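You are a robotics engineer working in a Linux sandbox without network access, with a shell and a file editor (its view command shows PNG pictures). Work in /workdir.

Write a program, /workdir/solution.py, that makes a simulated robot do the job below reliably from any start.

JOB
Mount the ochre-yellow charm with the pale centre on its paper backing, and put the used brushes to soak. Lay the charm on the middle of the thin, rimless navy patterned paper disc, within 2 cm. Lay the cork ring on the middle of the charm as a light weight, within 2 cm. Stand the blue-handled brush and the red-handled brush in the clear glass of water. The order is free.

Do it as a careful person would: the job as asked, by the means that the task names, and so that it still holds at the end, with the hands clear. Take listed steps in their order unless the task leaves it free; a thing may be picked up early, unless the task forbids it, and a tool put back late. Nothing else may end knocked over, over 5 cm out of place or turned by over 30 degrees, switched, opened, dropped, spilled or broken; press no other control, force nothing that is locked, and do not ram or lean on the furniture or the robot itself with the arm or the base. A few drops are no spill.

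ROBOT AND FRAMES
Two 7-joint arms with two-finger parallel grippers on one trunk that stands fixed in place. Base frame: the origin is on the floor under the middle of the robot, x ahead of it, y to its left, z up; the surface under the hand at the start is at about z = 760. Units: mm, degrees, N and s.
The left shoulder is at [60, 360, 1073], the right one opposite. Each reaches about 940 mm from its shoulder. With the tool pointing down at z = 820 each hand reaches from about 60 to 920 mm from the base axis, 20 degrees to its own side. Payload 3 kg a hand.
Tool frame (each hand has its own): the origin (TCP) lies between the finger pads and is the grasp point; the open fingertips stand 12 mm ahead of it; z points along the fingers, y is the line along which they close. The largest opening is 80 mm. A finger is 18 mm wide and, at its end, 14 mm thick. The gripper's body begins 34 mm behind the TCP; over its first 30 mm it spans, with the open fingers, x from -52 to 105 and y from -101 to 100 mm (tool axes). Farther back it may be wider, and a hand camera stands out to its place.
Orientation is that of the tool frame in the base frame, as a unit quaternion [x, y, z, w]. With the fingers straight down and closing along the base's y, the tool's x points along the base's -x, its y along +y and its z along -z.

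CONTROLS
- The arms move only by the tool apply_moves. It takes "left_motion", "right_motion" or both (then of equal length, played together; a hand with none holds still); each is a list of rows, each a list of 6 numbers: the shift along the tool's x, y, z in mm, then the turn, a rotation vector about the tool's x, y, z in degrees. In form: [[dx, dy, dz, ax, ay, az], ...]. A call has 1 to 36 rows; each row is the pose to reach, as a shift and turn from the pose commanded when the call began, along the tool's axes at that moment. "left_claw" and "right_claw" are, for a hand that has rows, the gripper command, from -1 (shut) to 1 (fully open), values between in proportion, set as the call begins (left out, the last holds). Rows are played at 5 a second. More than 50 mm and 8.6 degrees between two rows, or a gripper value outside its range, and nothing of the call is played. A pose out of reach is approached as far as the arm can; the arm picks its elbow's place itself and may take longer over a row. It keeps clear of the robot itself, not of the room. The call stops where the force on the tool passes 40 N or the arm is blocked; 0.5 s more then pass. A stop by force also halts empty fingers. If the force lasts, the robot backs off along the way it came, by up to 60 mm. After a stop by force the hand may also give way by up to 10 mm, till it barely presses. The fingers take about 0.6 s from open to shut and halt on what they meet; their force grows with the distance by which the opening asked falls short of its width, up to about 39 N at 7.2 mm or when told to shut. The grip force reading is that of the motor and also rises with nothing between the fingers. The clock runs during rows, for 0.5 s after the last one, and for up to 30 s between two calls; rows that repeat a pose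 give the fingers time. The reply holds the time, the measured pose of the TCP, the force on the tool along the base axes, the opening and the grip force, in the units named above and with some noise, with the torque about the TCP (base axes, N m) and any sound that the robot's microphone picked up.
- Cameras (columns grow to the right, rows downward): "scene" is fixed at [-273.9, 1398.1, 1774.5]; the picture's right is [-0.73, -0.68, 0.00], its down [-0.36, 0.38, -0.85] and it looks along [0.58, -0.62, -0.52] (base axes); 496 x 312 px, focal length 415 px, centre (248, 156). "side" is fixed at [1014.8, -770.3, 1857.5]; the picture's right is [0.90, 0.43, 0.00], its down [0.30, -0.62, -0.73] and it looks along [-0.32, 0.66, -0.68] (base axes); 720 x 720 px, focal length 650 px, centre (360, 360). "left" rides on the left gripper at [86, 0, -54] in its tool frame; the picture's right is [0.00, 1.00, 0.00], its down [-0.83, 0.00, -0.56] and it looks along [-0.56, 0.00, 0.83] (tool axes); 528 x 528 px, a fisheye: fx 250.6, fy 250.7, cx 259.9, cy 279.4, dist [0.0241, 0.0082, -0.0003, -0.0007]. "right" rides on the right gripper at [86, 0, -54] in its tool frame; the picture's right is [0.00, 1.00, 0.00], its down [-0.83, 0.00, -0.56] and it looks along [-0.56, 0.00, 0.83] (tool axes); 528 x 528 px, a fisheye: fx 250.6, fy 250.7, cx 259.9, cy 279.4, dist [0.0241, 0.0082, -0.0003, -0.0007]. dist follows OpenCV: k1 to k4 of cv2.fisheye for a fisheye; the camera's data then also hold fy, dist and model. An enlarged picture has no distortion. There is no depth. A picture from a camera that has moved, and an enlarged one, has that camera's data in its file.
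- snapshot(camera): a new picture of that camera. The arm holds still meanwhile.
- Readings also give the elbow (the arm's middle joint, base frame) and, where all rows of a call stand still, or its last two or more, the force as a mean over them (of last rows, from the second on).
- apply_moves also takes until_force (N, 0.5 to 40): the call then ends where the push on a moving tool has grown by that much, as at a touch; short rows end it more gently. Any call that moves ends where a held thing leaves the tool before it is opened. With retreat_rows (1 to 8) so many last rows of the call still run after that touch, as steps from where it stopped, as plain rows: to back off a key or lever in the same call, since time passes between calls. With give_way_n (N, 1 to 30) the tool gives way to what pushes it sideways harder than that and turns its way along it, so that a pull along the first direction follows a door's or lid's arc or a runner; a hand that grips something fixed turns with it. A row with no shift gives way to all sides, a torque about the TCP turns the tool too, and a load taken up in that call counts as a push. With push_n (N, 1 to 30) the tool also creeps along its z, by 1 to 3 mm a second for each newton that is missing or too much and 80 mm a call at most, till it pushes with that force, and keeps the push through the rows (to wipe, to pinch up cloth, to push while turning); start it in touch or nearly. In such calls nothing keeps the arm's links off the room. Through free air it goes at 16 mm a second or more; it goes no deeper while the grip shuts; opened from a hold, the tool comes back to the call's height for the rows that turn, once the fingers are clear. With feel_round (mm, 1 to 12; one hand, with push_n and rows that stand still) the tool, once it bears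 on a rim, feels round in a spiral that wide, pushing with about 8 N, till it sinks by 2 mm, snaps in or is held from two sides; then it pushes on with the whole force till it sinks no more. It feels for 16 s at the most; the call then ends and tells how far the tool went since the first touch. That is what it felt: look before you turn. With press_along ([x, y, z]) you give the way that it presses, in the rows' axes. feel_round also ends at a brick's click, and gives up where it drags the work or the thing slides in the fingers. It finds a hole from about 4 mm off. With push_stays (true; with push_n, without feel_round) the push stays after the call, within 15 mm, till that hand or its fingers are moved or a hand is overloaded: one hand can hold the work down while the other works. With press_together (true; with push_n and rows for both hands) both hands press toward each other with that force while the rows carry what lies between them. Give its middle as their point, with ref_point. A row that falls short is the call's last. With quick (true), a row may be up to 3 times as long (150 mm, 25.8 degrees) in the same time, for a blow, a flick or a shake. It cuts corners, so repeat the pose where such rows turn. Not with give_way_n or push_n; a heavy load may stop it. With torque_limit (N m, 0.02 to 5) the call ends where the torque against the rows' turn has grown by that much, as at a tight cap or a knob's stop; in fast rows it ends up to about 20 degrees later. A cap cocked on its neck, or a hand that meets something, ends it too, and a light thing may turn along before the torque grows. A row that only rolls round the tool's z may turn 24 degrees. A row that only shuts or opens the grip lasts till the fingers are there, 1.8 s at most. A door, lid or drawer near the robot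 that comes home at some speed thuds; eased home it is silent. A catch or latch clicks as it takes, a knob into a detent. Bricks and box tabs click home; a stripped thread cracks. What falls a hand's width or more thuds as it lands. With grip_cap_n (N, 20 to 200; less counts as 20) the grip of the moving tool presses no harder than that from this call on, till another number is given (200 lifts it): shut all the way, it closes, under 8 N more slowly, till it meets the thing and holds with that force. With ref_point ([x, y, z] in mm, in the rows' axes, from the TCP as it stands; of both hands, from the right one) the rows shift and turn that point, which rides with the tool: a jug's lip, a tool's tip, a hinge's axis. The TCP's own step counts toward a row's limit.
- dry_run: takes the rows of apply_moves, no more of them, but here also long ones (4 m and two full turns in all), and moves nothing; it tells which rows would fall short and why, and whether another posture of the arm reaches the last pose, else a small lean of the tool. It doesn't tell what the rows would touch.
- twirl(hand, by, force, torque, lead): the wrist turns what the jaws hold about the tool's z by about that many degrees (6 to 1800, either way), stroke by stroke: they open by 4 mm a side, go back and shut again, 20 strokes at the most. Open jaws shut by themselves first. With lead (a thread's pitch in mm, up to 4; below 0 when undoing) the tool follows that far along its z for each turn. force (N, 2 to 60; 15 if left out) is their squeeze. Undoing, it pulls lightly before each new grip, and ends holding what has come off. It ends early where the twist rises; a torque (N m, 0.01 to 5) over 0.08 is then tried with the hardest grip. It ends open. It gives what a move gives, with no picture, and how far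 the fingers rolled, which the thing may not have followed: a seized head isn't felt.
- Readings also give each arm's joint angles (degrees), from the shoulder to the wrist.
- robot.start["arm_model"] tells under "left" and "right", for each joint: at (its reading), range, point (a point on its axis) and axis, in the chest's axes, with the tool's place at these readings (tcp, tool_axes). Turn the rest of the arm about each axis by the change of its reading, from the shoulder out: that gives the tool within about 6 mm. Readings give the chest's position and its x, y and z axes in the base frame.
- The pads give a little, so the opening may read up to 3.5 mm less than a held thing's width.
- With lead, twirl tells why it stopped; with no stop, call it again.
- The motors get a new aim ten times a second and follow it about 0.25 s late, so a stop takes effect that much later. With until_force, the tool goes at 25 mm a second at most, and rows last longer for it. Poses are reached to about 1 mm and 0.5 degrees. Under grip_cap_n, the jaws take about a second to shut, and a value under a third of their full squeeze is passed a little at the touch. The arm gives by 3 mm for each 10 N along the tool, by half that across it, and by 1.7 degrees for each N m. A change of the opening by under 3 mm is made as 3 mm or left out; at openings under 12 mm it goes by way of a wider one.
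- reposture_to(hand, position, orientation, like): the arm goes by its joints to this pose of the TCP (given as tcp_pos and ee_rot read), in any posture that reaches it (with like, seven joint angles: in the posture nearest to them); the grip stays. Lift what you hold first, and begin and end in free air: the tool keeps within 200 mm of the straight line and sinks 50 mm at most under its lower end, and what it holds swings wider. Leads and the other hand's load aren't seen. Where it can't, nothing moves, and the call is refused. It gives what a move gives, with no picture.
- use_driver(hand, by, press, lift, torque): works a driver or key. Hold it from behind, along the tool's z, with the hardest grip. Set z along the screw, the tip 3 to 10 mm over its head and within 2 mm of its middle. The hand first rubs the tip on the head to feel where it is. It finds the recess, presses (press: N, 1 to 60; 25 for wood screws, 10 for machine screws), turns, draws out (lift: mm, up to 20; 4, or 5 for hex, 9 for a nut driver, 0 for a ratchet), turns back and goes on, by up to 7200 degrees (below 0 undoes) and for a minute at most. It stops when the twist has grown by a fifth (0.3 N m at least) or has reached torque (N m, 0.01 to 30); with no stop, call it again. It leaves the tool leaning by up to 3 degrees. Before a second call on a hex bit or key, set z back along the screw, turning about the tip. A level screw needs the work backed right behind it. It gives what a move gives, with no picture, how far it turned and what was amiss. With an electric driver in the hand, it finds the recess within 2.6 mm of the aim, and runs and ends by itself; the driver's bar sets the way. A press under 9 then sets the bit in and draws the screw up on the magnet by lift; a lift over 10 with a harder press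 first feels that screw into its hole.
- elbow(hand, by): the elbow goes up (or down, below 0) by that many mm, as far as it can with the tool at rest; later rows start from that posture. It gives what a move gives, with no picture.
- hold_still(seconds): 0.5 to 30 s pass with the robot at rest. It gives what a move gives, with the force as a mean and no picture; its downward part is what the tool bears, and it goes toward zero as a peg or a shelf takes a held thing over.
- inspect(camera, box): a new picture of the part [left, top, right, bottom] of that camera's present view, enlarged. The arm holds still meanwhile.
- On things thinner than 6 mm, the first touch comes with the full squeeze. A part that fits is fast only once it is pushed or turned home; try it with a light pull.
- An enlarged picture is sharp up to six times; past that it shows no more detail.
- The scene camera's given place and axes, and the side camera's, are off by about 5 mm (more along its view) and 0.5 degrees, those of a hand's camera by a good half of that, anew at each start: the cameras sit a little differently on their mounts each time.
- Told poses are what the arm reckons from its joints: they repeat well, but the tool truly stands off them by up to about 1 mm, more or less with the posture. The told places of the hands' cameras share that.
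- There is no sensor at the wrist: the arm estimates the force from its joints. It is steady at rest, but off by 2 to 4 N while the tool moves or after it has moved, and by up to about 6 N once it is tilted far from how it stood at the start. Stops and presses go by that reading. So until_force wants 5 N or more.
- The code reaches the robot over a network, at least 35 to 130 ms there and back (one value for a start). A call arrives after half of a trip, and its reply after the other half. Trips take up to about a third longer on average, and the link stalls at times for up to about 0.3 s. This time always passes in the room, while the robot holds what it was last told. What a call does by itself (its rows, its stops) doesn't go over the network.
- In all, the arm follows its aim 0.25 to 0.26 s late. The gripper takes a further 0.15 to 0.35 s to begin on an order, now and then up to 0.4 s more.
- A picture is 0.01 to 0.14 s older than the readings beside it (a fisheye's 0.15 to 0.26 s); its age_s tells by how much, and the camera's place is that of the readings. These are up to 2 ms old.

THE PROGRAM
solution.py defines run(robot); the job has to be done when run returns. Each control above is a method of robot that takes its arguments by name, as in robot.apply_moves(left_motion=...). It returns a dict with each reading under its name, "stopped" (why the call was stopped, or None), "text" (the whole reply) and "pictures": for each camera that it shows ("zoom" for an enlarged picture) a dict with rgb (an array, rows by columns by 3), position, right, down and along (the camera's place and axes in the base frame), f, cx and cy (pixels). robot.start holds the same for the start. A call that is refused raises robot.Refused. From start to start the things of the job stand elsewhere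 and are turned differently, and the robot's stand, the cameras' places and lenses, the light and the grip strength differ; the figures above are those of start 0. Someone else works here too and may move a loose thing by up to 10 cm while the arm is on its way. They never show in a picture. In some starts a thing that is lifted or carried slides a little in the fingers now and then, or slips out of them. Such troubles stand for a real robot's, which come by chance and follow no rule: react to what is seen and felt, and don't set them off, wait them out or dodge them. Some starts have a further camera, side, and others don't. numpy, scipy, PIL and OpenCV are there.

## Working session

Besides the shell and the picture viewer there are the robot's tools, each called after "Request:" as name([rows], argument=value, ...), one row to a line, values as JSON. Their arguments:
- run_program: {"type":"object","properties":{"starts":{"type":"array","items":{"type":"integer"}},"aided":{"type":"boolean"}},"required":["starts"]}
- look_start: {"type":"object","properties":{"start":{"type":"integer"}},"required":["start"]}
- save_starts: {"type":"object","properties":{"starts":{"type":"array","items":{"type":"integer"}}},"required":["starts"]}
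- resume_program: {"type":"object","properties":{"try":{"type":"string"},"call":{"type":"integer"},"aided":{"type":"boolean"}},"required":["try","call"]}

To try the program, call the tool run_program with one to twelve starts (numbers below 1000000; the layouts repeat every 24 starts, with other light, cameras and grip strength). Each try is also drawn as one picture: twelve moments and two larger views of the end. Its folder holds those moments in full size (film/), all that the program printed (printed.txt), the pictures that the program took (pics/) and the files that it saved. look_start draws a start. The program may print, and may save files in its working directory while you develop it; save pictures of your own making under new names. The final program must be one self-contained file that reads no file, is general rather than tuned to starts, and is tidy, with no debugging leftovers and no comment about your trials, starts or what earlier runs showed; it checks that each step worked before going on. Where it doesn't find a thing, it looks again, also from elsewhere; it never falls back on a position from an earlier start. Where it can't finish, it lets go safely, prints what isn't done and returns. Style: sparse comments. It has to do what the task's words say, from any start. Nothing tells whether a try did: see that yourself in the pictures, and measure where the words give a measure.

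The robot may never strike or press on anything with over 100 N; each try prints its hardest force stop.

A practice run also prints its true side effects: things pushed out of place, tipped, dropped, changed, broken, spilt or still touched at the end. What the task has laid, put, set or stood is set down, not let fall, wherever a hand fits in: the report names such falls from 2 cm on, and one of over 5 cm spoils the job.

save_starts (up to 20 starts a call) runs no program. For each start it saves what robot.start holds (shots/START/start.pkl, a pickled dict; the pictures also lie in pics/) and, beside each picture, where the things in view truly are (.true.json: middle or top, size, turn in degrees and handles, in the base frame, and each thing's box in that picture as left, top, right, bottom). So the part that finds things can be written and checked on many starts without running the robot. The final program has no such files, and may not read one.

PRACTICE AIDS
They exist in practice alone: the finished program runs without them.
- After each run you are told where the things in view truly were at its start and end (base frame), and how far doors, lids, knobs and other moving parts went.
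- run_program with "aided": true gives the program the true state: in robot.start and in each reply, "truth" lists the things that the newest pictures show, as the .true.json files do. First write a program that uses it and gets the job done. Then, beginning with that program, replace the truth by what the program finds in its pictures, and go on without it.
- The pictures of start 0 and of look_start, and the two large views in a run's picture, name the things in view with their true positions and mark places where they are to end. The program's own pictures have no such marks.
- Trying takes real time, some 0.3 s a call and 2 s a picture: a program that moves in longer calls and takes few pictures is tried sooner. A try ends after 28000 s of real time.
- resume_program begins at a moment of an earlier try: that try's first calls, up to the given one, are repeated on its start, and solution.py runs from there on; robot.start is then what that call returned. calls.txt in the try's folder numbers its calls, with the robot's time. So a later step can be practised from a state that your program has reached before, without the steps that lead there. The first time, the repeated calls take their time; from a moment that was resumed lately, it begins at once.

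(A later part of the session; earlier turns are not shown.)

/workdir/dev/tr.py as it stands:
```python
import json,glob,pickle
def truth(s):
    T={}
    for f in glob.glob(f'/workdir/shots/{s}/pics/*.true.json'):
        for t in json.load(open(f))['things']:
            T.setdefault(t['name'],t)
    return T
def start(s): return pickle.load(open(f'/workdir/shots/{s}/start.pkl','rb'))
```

View /workdir/dev/side0.png

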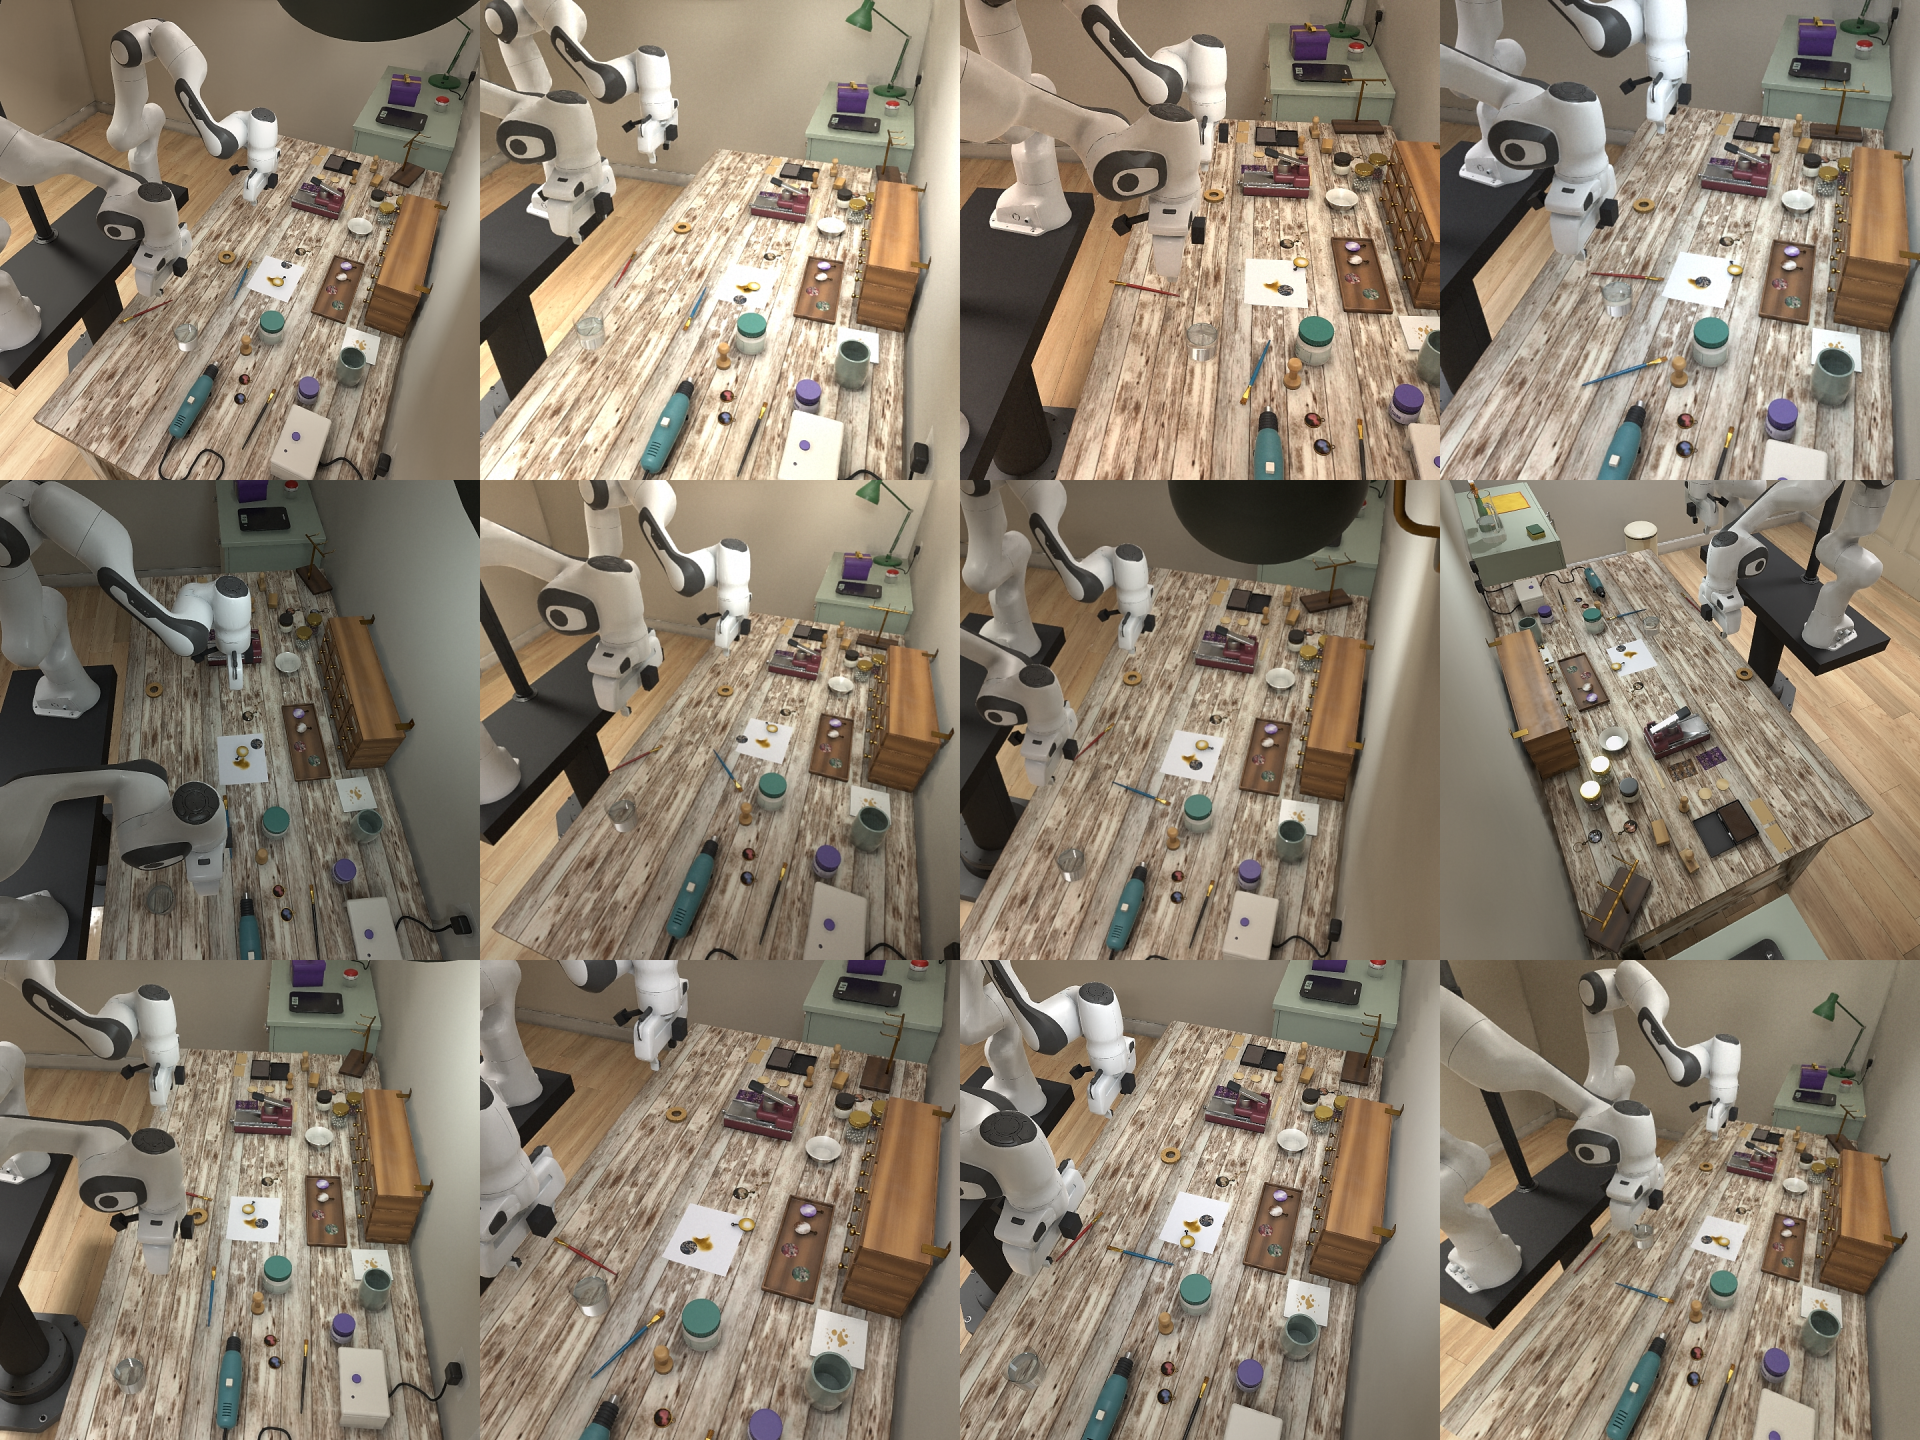

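View /workdir/dev/side1.png

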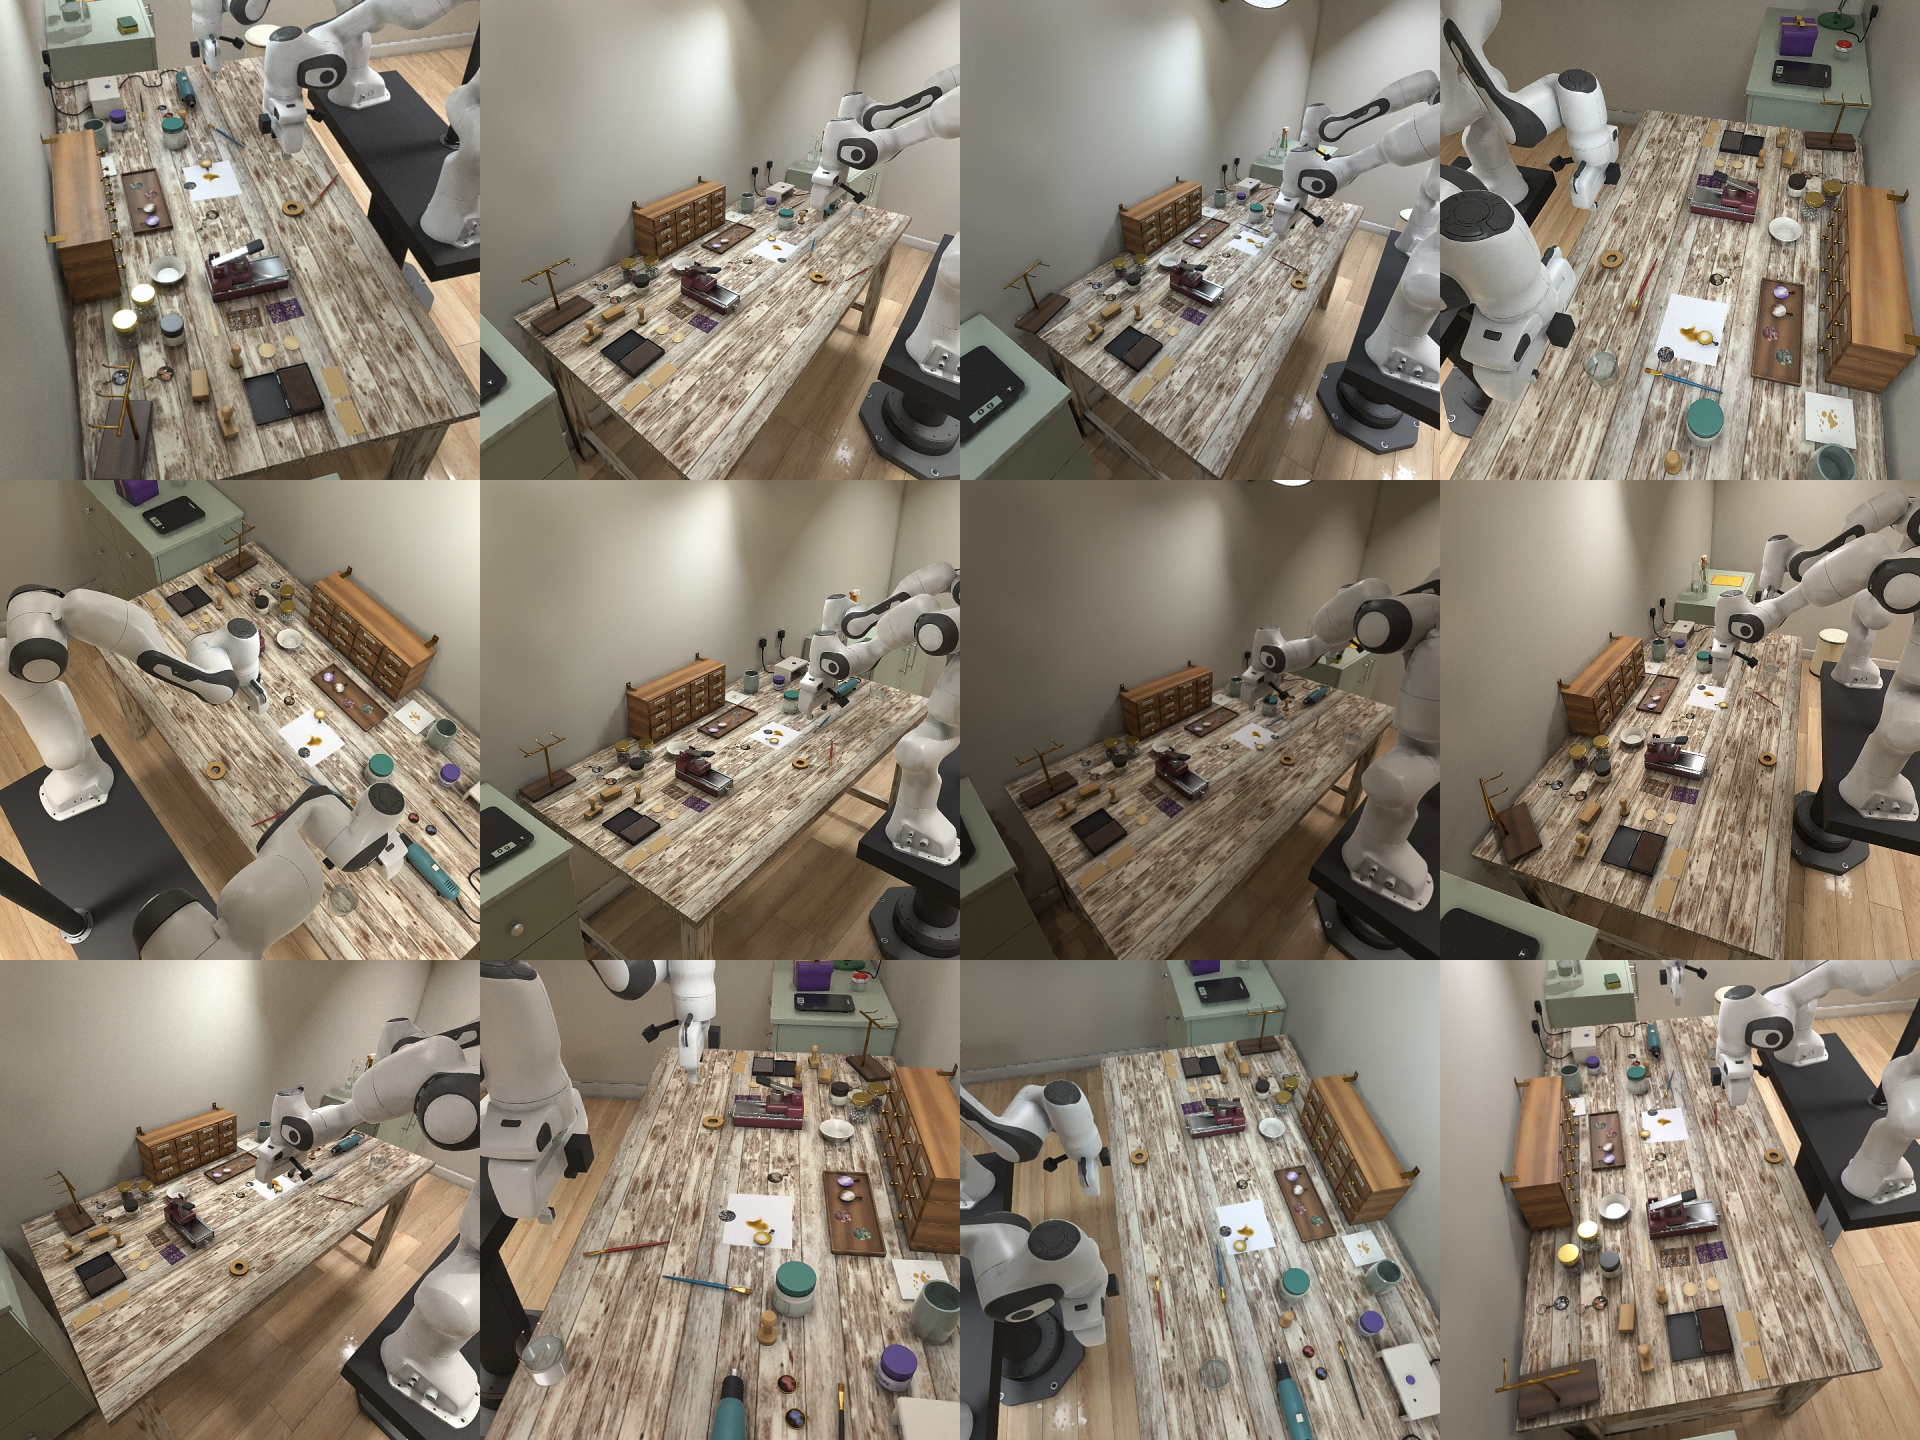

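```bash
cd /workdir/dev; python3 -c "
from tr import *
import numpy as np
# all things relative to the finished flower charm
R={}
for s in range(40):
    T=truth(s)
    if 'finished flower charm' not in T: continue
    o=np.array(T['finished flower charm']['centre'])-[743,321,764]
    for n,t in T.items():
        c=np.array(t.get('centre',t.get('top')))-o
        R.setdefault(n,[]).append((c,t.get('size'),t.get('yaw'),t.get('foot_top_z')))
for n,v in R.items():
    C=np.array([a[0] for a in v]); print(n,len(v),C.min(0),C.max(0),v[0][1:])
"
```

```text
ochre-inked charm 32 [632.  94. 764.] [776. 229. 765.] ([38.0, 55.0, 8.0], -21.0, [760.0, 768.0])
navy backing disc 32 [630.  83. 760.] [770. 238. 761.] ([38.0, 38.0, 0.0], -52.0, [760.0, 762.0])
cork ring 32 [367. 154. 766.] [563. 565. 766.] ([60.0, 60.0, 12.0], -122.0, [760.0, 772.0])
flat glue brush 32 [ 573. -176.  764.] [737. 109. 764.] ([180.0, 11.0, 8.0], 97.0, [759.0, 769.0])
water glass 32 [ 374. -347.  766.] [575.  64. 766.] ([43.0, 43.0], 89.0, None)
charm stand 32 [977. 885. 849.] [1080. 1013.  849.] ([170.0, 90.0, 179.0], 75.0, [760.0, 939.0])
paint brush 32 [ 340. -143.  764.] [556. 299. 764.] ([180.0, 9.0, 8.0], -124.0, [759.0, 769.0])
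rinsing glass 31 [ 374. -347.  803.] [575.  64. 803.] ([72.0, 70.0, 85.0], 89.0, [760.0, 845.0])
finished flower charm 32 [743. 321. 764.] [743. 321. 764.] ([38.0, 55.0, 8.0], -62.0, [760.0, 768.0])
ink-stained scrap paper 22 [703. 165. 760.] [703. 165. 760.] (None, None, None)
felt-faced presser 31 [ 730. -135.  792.] [ 730. -135.  792.] ([35.0, 35.0, 64.0], -90.0, [760.0, 824.0])
heat tool switch 19 [ 680. -355.  814.] [ 680. -355.  814.] (None, None, None)
craft heat tool 14 [ 680. -331.  786.] [ 680. -330.  786.] ([219.0, 51.0, 52.0], -90.0, [760.0, 811.0])
lid 29 [775. -55. 830.] [775. -55. 830.] ([70.0, 69.0, 13.0], -90.0, [823.0, 836.0])
punch lever 25 [723. 585. 870.] [723. 585. 870.] (None, None, None)
rose pendant 13 [ 769. -220.  761.] [ 769. -219.  761.] ([32.0, 40.0, 3.0], -82.0, [760.0, 763.0])
punch ram 18 [730. 585. 834.] [730. 585. 834.] (None, None, None)
punch drawer 15 [682. 585. 770.] [682. 585. 770.] (None, None, None)
decoupage glue jar 19 [775. -55. 796.] [775. -55. 796.] ([72.0, 72.0, 73.0], -90.0, [760.0, 833.0])
twine knot 2 [783. 368. 763.] [783. 368. 763.] ([13.0, 21.0, 6.0], -90.0, [760.0, 766.0])
circle punch 8 [710. 585. 810.] [710. 585. 810.] ([90.0, 190.0, 101.0], -90.0, [760.0, 861.0])
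purple patterned card 1 [645. 695. 760.] [645. 695. 760.] ([58.0, 80.0, 0.0], -87.0, [760.0, 760.0])
bluebell pendant 2 [ 782. -275.  761.] [ 782. -275.  761.] ([32.0, 40.0, 3.0], -82.0, [760.0, 763.0])
red backing disc 1 [888. 190. 764.] [888. 190. 764.] ([38.0, 38.0, 0.0], -70.0, [764.0, 764.0])
sepia-inked charm 1 [909. 252. 768.] [909. 252. 768.] ([38.0, 55.0, 8.0], -99.0, [764.0, 772.0])
violet-inked charm 2 [910. 310. 768.] [911. 310. 768.] ([38.0, 55.0, 8.0], -78.0, [764.0, 772.0])
wooden work tray 1 [907. 210. 767.] [907. 210. 767.] ([270.0, 110.0, 14.0], -89.0, [760.0, 774.0])
```

```bash
cd /workdir; cat > solution.py <<'E'
import numpy as np, pickle, time
from scipy.spatial.transform import Rotation as Rot
DOWN=np.diag([-1.,1,-1])
def run(robot):
    st={'r':robot.start}
    cmd={h:(np.array(robot.start[h+'_tcp_pos']),Rot.from_quat(robot.start[h+'_ee_rot']).as_matrix()) for h in('left','right')}
    def go(h,p,R,**kw):
        p0,R0=cmd[h]; d=R0.T@(np.array(p)-p0); rv=Rot.from_matrix(R0.T@R).as_rotvec(degrees=True)
        n=int(max(np.linalg.norm(d)/30,np.linalg.norm(rv)/6))+1
        rows=[list(map(float,np.r_[d,rv]*(i+1)/n)) for i in range(n)]
        r=robot.apply_moves(**{h+'_motion':rows},**kw); cmd[h]=(np.array(p,float),R)
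        print(h,p,r[h+'_tcp_pos'],r[h+'_joint angles'],r['stopped'],list(r['pictures']),r['t']); return r
    def ori(yaw,tilt): return Rot.from_euler('z',yaw,degrees=True).as_matrix()@DOWN@Rot.from_euler('y',tilt,degrees=True).as_matrix()
    r=go('left',[560,200,1120],ori(0,20)); print(r['text']); print(r.keys())
    r=go('right',[520,-200,1120],ori(0,20))
    for h in('left','right'):
        r=robot.snapshot(camera=h); print(r['text'],r.keys())
        for box in ([0,0,528,528],[100,40,428,368],[200,200,328,328]):
            r=robot.inspect(camera=h,box=box); print(r['text'],{k:(v if k!='rgb' else v.shape) for k,v in r['pictures']['zoom'].items()})
    print(r.get('truth'))
    r=robot.dry_run(left_motion=[[0,0,100,0,0,0],[-600,0,100,0,0,0]]); print(r)
    r=robot.dry_run(left_motion=[[0,0,100,0,0,0],[0,0,100,0,0,170]]); print(r)
    r=robot.dry_run(left_motion=[[0,0,100,0,0,0],[0,0,100,0,0,-170]]); print(r)
    go('left',[740,200,880],ori(0,10))
    robot.snapshot(camera='left'); robot.inspect(camera='left',box=[100,20,428,348])
    go('right',[600,-188,950],ori(0,10))
    robot.snapshot(camera='right'); robot.inspect(camera='right',box=[100,20,428,348])
    go('left',[560,200,1080],ori(0,0))
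    go('left',[560,200,1080],ori(-90,-50))
    go('right',[560,-188,1000],ori(0,0),right_claw=-0.7)
    robot.snapshot(camera='left'); robot.inspect(camera='left',box=[160,180,360,380])
    robot.snapshot(camera='right')
    go('right',[560,-188,1000],ori(90,0))
    robot.inspect(camera='left',box=[160,180,360,380])
E
```

```text
(no output)
```

Request:
run_program(starts=[0], aided=true)

```text
start 0: the program ran to its end; ended at 20 s after 27 calls; force stops 0; side effects: none; picture: runs/003_start0/film.png
truly, at the start (base frame, mm): ochre-inked charm middle [721.0, 152.0, 764.0], turned -21.0 degrees; navy backing disc middle [713.0, 236.0, 761.0], turned -52.0 degrees; cork ring middle [512.0, 173.0, 766.0], turned -122.0 degrees; flat glue brush middle [605.0, 109.0, 764.0], turned 97.0 degrees; water glass top [566.0, -188.0, 766.0], turned 89.0 degrees; charm stand middle [995.0, 960.0, 849.0], turned 75.0 degrees; paint brush middle [391.0, -143.0, 764.0], turned -124.0 degrees; rinsing glass middle [566.0, -188.0, 803.0], turned 89.0 degrees; finished flower charm middle [743.0, 321.0, 764.0], turned -62.0 degrees; ink-stained scrap paper middle [703.0, 165.0, 760.0], its own corners [[630.0, 248.0, 760.0], [629.0, 82.0, 763.0], [775.0, 82.0, 760.0], [776.0, 247.0, 763.0]], 100% lying open; felt-faced presser middle [730.0, -135.0, 792.0], turned -90.0 degrees; heat tool switch middle [680.0, -355.0, 814.0], slid to 0.0 (shut 0.0, open 10.0); craft heat tool middle [680.0, -331.0, 786.0], turned -90.0 degrees; lid middle [775.0, -55.0, 830.0], turned -90.0 degrees; punch lever middle [723.0, 585.0, 870.0], turned to -18.0 degrees (shut -18.0, open 8.0); rose pendant middle [769.0, -220.0, 761.0], turned -82.0 degrees
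truly, at the end (base frame, mm): ochre-inked charm middle [721.0, 152.0, 764.0], turned -21.0 degrees; navy backing disc middle [713.0, 236.0, 761.0], turned -52.0 degrees; cork ring middle [512.0, 173.0, 766.0], turned -122.0 degrees; flat glue brush middle [605.0, 109.0, 764.0], turned 97.0 degrees; water glass top [566.0, -188.0, 766.0], turned 89.0 degrees; charm stand middle [995.0, 960.0, 849.0], turned 75.0 degrees; paint brush middle [391.0, -143.0, 764.0], turned -124.0 degrees; rinsing glass middle [566.0, -188.0, 803.0], turned 89.0 degrees; felt-faced presser middle [730.0, -135.0, 792.0], turned -90.0 degrees; heat tool switch middle [680.0, -355.0, 814.0], slid to 0.0 (shut 0.0, open 10.0); craft heat tool middle [680.0, -331.0, 786.0], turned -90.0 degrees; lid middle [775.0, -55.0, 830.0], turned -90.0 degrees; rose pendant middle [769.0, -220.0, 761.0], turned -82.0 degrees; decoupage glue jar middle [775.0, -55.0, 796.0], turned -90.0 degrees; bluebell pendant middle [782.0, -275.0, 761.0], turned -82.0 degrees; ink-stained scrap paper middle [703.0, 165.0, 760.0], its own corners [[630.0, 248.0, 760.0], [629.0, 82.0, 763.0], [775.0, 82.0, 760.0], [776.0, 247.0, 763.0]], 100% lying open
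truly, parts that move: heat tool switch slides from 0 (shut) to 10 (open) mm: 0 at the start, 0 to 0 on the way, 0 at the end; punch lever turns from -18 (shut) to 8 (open) degrees: -18 at the start, -18 to -18 on the way, -18 at the end
foot_top_z': [759.0, 769.0]}, {'name': 'water glass', 'top': [566.0, -188.0, 766.0], 'size': [43.0, 43.0], 'yaw': 89.0}, {'name': 'charm stand', 'centre': [995.0, 960.0, 849.0], 'size': [170.0, 90.0, 179.0], 'yaw': 75.0, 'tilt': 0, 'foot_top_z': [760.0, 939.0]}, {'name': 'paint brush', 'centre': [391.0, -143.0, 764.0], 'size': [180.0, 9.0, 8.0], 'yaw': -124.0, 'tilt': 0, 'foot_top_z': [759.0, 769.0]}, {'name': 'rinsing glass', 'centre': [566.0, -188.0, 803.0], 'size': [72.0, 70.0, 85.0], 'yaw': 89.0, 'tilt': 0, 'foot_top_z': [760.0, 845.0]}, {'name': 'heat tool switch', 'centre': [680.0, -355.0, 814.0], 'moves': 'slides', 'axis': [0.0, 1.0, 0.0], 'now': 0.0, 'shut_open': [0.0, 10.0]}, {'name': 'ink-stained scrap paper', 'centre': [703.0, 165.0, 760.0], 'corners': [[775.0, 82.0, 760.0], [776.0, 247.0, 763.0], [630.0, 248.0, 760.0], [629.0, 82.0, 763.0]], 'top_z': 763.0, 'own_corners': [[630.0, 248.0, 760.0], [629.0, 82.0, 763.0], [775.0, 82.0, 760.0], [776.0, 247.0, 763.0]], 'lies_open': 1.0}, {'name': 'felt-faced presser', 'centre': [730.0, -135.0, 792.0], 'size': [35.0, 35.0, 64.0], 'yaw': -90.0, 'tilt': 0, 'foot_top_z': [760.0, 824.0]}, {'name': 'craft heat tool', 'centre': [680.0, -331.0, 786.0], 'size': [219.0, 51.0, 52.0], 'yaw': -90.0, 'tilt': 0, 'foot_top_z': [760.0, 811.0]}, {'name': 'lid', 'centre': [775.0, -55.0, 830.0], 'size': [70.0, 69.0, 13.0], 'yaw': -90.0, 'tilt': 0, 'foot_top_z': [823.0, 836.0]}, {'name': 'finished flower charm', 'centre': [743.0, 321.0, 764.0], 'size': [38.0, 55.0, 8.0], 'yaw': -62.0, 'tilt': 0, 'foot_top_z':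 [760.0, 768.0]}, {'name': 'rose pendant', 'centre': [769.0, -220.0, 761.0], 'size': [32.0, 40.0, 3.0], 'yaw': -82.0, 'tilt': 0, 'foot_top_z': [760.0, 763.0]}, {'name': 'decoupage glue jar', 'centre': [775.0, -55.0, 796.0], 'size': [72.0, 72.0, 73.0], 'yaw': -90.0, 'tilt': 0, 'foot_top_z': [760.0, 833.0]}], 'pictures': {}}
left [740, 200, 880] [740.0, 200.4, 880.0] [9.6, 44.5, 4.1, 78.9, -0.7, 66.2, 13.1] None [] 6.6
right [600, -188, 950] [600.1, -187.9, 950.7] [14.9, 16.2, 2.1, 114.0, 2.8, 59.3, 15.2] None [] 8.6
left [560, 200, 1080] [559.6, 200.4, 1079.9] [11.4, -4.5, 6.3, 122.5, 0.5, 61.8, 17.4] None [] 11.1
left [560, 200, 1080] [560.2, 200.1, 1080.2] [19.5, -4.4, -15.5, 129.1, 55.9, 65.0, -115.9] None [] 15.1
right [560, -188, 1000] [559.7, -188.1, 999.7] [16.4, 1.6, 2.6, 127.8, -0.3, 50.6, 19.3] None [] 16.3
right [560, -188, 1000] [559.7, -188.3, 999.6] [14.8, 1.7, 4.3, 127.7, -0.4, 50.7, -70.9] None [] 20.0
```

```bash
cd /workdir; ls runs/003_start0 runs/003_start0/pics; cut -c1-700 runs/003_start0/printed.txt; cat runs/003_start0/calls.txt | cut -c1-150
```

```text
runs/003_start0:
calls.txt
film
film.png
pics
printed.txt
solution.py

runs/003_start0/pics:
000_left.json
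000_left.png
000_right.json
000_right.png
000_scene.json
000_scene.png
000_side.json
000_side.png
003_left.json
003_left.png
004_zoom.json
004_zoom.png
005_zoom.json
005_zoom.png
006_zoom.json
006_zoom.png
007_right.json
007_right.png
008_zoom.json
008_zoom.png
009_zoom.json
009_zoom.png
010_zoom.json
010_zoom.png
016_left.json
016_left.png
017_zoom.json
017_zoom.png
019_right.json
019_right.png
020_zoom.json
020_zoom.png
025_left.json
025_left.png
026_zoom.json
026_zoom.png
027_right.json
027_right.png
029_zoom.json
029_zoom.png
left [560, 200, 1120] [559.5, 199.6, 1119.9] [9.4, 6.5, 6.6, 100.7, 4.8, 91.9, 15.5] None [] 1.8
t: 1.8
left_tcp_pos: [559.5, 199.6, 1119.9]
left_ee_rot: [0.0, 0.985, -0.002, -0.172]
left_ft_force: [2.1, 1.4, -0.5]
left_torque: [-0.15, 0.07, -0.1]
left_grip_width: 80.0
left_grasp_force: 0.1
left_joint angles: [9.4, 6.5, 6.6, 100.7, 4.8, 91.9, 15.5]
left_elbow: [174.0, 331.9, 1378.1]
right_tcp_pos: [525.0, -172.2, 1010.0]
right_ee_rot: [-0.001, 1.0, -0.001, 0.001]
right_ft_force: [0.8, 0.4, 0.6]
right_torque: [-0.14, 0.0, 0.02]
right_grip_width: 80.0
right_grasp_force: 0.1
right_joint angles: [17.2, -3.6, 4.7, 132.5, 0.3, 51.1, 21.6]
right_elbow: [116.9, -335.1, 1394.1]
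left joints allow a turn about the tool's z of: [220.0, -100.0]
chest position: [0.0, 0.3, 1073.0]
chest axes: [[1.0, 0.0, 0.0], [0.0, 1.0, -0.0001], [0.0, 0.0001, 1.0]]
dict_keys(['stopped', 'text', 't', 'left_tcp_pos', 'left_ee_rot', 'left_ft_force', 'left_torque', 'left_grip_width', 'left_grasp_force', 'left_joint angles', 'left_elbow', 'right_tcp_pos', 'right_ee_rot', 'right_ft_force', 'right_torque', 'right_grip_width', 'right_grasp_force', 'right_joint angles', 'right_elbow', "left joints allow a turn about the tool's z of", 'chest position', 'chest axes', 'truth', 'pictures'])
right [520, -200, 1120] [519.4, -199.5, 1119.7] [14.9, -0.5, 2.0, 109.4, 5.6, 90.1, 15.6] None [] 3.2
taken dict_keys(['stopped', 'text', 'taken', 'truth', 'pictures'])
0.49 times; it has an f, cx and cy of its own {'position': array([ 498.4,  200.3, 1200.2]), 'right': array([-0.0036,  1.    , -0.0046]), 'down': array([0.9689, 0.0047, 0.2476]), 'along': array([ 0.2477, -0.0035, -0.9689]), 'f': 123.1, 'cx': 263.8, 'cy': 263.8, 'age_s': 0.214, 'rgb': (528, 528, 3)}
0.65 times; it has an f, cx and cy of its own {'position': array([ 498.3,  200.4, 1200.3]), 'right': array([-0.0036,  1.    , -0.0046]), 'down': array([0.9689, 0.0047, 0.2477]), 'along': array([ 0.2477, -0.0035, -0.9689]), 'f': 162.5, 'cx': 179.4, 'cy': 348.3, 'age_s': 0.207, 'rgb': (528, 528, 3)}
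3.91 times; it has an f, cx and cy of its own {'position': array([ 498.3,  200.4, 1200.3]), 'right': array([-0.0037,  1.    , -0.0047]), 'down': array([0.9689, 0.0047, 0.2477]), 'along': array([ 0.2477, -0.0036, -0.9689]), 'f': 980.3, 'cx': 246.4, 'cy': 329.4, 'age_s': 0.2, 'rgb': (528, 528, 3)}
taken dict_keys(['stopped', 'text', 'taken', 'truth', 'pictures'])
0.49 times; it has an f, cx and cy of its own {'position': array([ 457. , -200.3, 1200.5]), 'right': array([-0.0064,  1.    ,  0.0017]), 'down': array([0.9689, 0.0057, 0.2474]), 'along': array([ 0.2474,  0.0033, -0.9689]), 'f': 123.1, 'cx': 263.8, 'cy': 263.8, 'age_s': 0.23, 'rgb': (528, 528, 3)}
0.65 times; it has an f, cx and cy of its own {'position': array([ 457. , -200.3, 1200.5]), 'right': array([-0.0063,  1.    ,  0.0017]), 'down': array([0.969 , 0.0057, 0.2473]), 'along': array([ 0.2473,  0.0032, -0.969 ]), 'f': 162.5, 'cx': 179.4, 'cy': 348.3, 'age_s': 0.224, 'rgb': (528, 528, 3)}
3.91 times; it has an f, cx and cy of its own {'position': array([ 457. , -200.3, 1200.5]), 'right': array([-0.0063,  1.    ,  0.0016]), 'down': array([0.969 , 0.0057, 0.2473]), 'along': array([ 0.2473,  0.0031, -0.969 ]), 'f': 980.3, 'cx': 246.4, 'cy': 329.4, 'age_s': 0.217, 'rgb': (528, 528, 3)}
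[{'name': 'ochre-inked charm', 'centre': [721.0, 152.0, 764.0], 'size': [38.0, 55.0, 8.0], 'yaw': -21.0, 'tilt': 0, 'foot_top_z': [760.0, 768.0]}, {'name': 'navy backing disc', 'centre': [713.0, 236.0, 761.0], 'size': [38.0, 38.0, 0.0], 'yaw': -52.0, 'tilt': 1, 'foot_top_z': [760.0, 762.0]}, {'name': 'cork ring', 'centre': [512.0, 173.0, 766.0], 'size': [60.0, 60.0, 12.0], 'yaw': -122.0, 'tilt': 0, 'foot_top_z': [760.0, 772.0]}, {'name': 'flat glue brush', 'centre': [605.0, 109.0, 764.0], 'size': [180.0, 11.0, 8.0], 'yaw': 97.0, 'tilt': 0, 'foot_top_z': [759.0, 769.0]}, {'name': 'water glass', 'top': [566.0, -188.0, 766.0], 'size': [43.0, 43.0], 'yaw': 89.0}, {'name': 'charm stand', 'centre'
{'stopped': None, 'text': 'left hand would fall short: row 2 (row 2: the arm is stretched; short by 340.0 mm and 0.0 degrees; no clear posture reaches the last pose from here)', 'left hand would fall short': 'row 2 (row 2: the arm is stretched; short by 340.0 mm and 0.0 degrees; no clear posture reaches the last pose from here)', 'truth': [{'name': 'ochre-inked charm', 'centre': [721.0, 152.0, 764.0], 'size': [38.0, 55.0, 8.0], 'yaw': -21.0, 'tilt': 0, 'foot_top_z': [760.0, 768.0]}, {'name': 'navy backing disc', 'centre': [713.0, 236.0, 761.0], 'size': [38.0, 38.0, 0.0], 'yaw': -52.0, 'tilt': 1, 'foot_top_z': [760.0, 762.0]}, {'name': 'cork ring', 'centre': [512.0, 173.0, 766.0], 'size': [60
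{'stopped': None, 'text': 'every row is in reach', 'every row is in reach': '', 'truth': [{'name': 'ochre-inked charm', 'centre': [721.0, 152.0, 764.0], 'size': [38.0, 55.0, 8.0], 'yaw': -21.0, 'tilt': 0, 'foot_top_z': [760.0, 768.0]}, {'name': 'navy backing disc', 'centre': [713.0, 236.0, 761.0], 'size': [38.0, 38.0, 0.0], 'yaw': -52.0, 'tilt': 1, 'foot_top_z': [760.0, 762.0]}, {'name': 'cork ring', 'centre': [512.0, 173.0, 766.0], 'size': [60.0, 60.0, 12.0], 'yaw': -122.0, 'tilt': 0, 'foot_top_z': [760.0, 772.0]}, {'name': 'flat glue brush', 'centre': [605.0, 109.0, 764.0], 'size': [180.0, 11.0, 8.0], 'yaw': 97.0, 'tilt': 0, 'foot_top_z': [759.0, 769.0]}, {'name': 'water glass', 'top': [56
{'stopped': None, 'text': 'left hand would fall short: row 2 (row 2: joint 2, 7 at its end (1 is at the shoulder); short by 2.0 mm and 14.0 degrees; another posture of the arm reaches the last pose)', 'left hand would fall short': 'row 2 (row 2: joint 2, 7 at its end (1 is at the shoulder); short by 2.0 mm and 14.0 degrees; another posture of the arm reaches the last pose)', 'truth': [{'name': 'ochre-inked charm', 'centre': [721.0, 152.0, 764.0], 'size': [38.0, 55.0, 8.0], 'yaw': -21.0, 'tilt': 0, 'foot_top_z': [760.0, 768.0]}, {'name': 'navy backing disc', 'centre': [713.0, 236.0, 761.0], 'size': [38.0, 38.0, 0.0], 'yaw': -52.0, 'tilt': 1, 'foot_top_z': [760.0, 762.0]}, {'name': 'cork ring'
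left [740, 200, 880] [740.0, 200.4, 880.0] [9.6, 44.5, 4.1, 78.9, -0.7, 66.2, 13.1] None [] 6.6
right [600, -188, 950] [600.1, -187.9, 950.7] [14.9, 16.2, 2.1, 114.0, 2.8, 59.3, 15.2] None [] 8.6
left [560, 200, 1080] [559.6, 200.4, 1079.9] [11.4, -4.5, 6.3, 122.5, 0.5, 61.8, 17.4] None [] 11.1
left [560, 200, 1080] [560.2, 200.1, 1080.2] [19.5, -4.4, -15.5, 129.1, 55.9, 65.0, -115.9] None [] 15.1
right [560, -188, 1000] [559.7, -188.1, 999.7] [16.4, 1.6, 2.6, 127.8, -0.3, 50.6, 19.3] None [] 16.3
right [560, -188, 1000] [559.7, -188.3, 999.6] [14.8, 1.7, 4.3, 127.7, -0.4, 50.7, -70.9] None [] 20.0
1 1.8 s apply_moves
2 3.2 s apply_moves
3 3.3 s snapshot
4 3.3 s inspect
5 3.4 s inspect
6 3.4 s inspect
7 3.5 s snapshot
8 3.5 s inspect
9 3.6 s inspect
10 3.7 s inspect
11 3.7 s dry_run
12 3.8 s dry_run
13 3.8 s dry_run
14 6.6 s apply_moves
15 6.6 s snapshot
16 6.7 s inspect
17 8.6 s apply_moves
18 8.7 s snapshot
19 8.7 s inspect
20 11.1 s apply_moves
21 15.1 s apply_moves
22 16.3 s apply_moves
23 16.3 s snapshot
24 16.4 s inspect
25 16.4 s snapshot
26 20.0 s apply_moves
27 20.0 s inspect
```

```bash
cd /workdir; cat > dev/mont.py <<'E'
import sys,cv2,numpy as np
def mont(ims,cols,out,size=None):
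    if size: ims=[cv2.resize(i,(size,int(size*i.shape[0]/i.shape[1])),interpolation=cv2.INTER_AREA) for i in ims]
    H=max(i.shape[0] for i in ims);W=max(i.shape[1] for i in ims)
    rows=(len(ims)+cols-1)//cols
    M=np.zeros((rows*H,cols*W,3),np.uint8)
    for k,i in enumerate(ims): M[k//cols*H:k//cols*H+i.shape[0],k%cols*W:k%cols*W+i.shape[1]]=i
    cv2.imwrite(out,M)
if __name__=='__main__':
    mont([cv2.imread(f) for f in sys.argv[4:]],int(sys.argv[2]),sys.argv[1],int(sys.argv[3]) or None)
E
cd runs/003_start0/pics; python3 /workdir/dev/mont.py /workdir/dev/m.png 3 0 003_left.png 007_right.png 006_zoom.png 016_left.png 019_right.png 010_zoom.png 026_zoom.png 029_zoom.png 027_right.png
```

```text
(no output)
```

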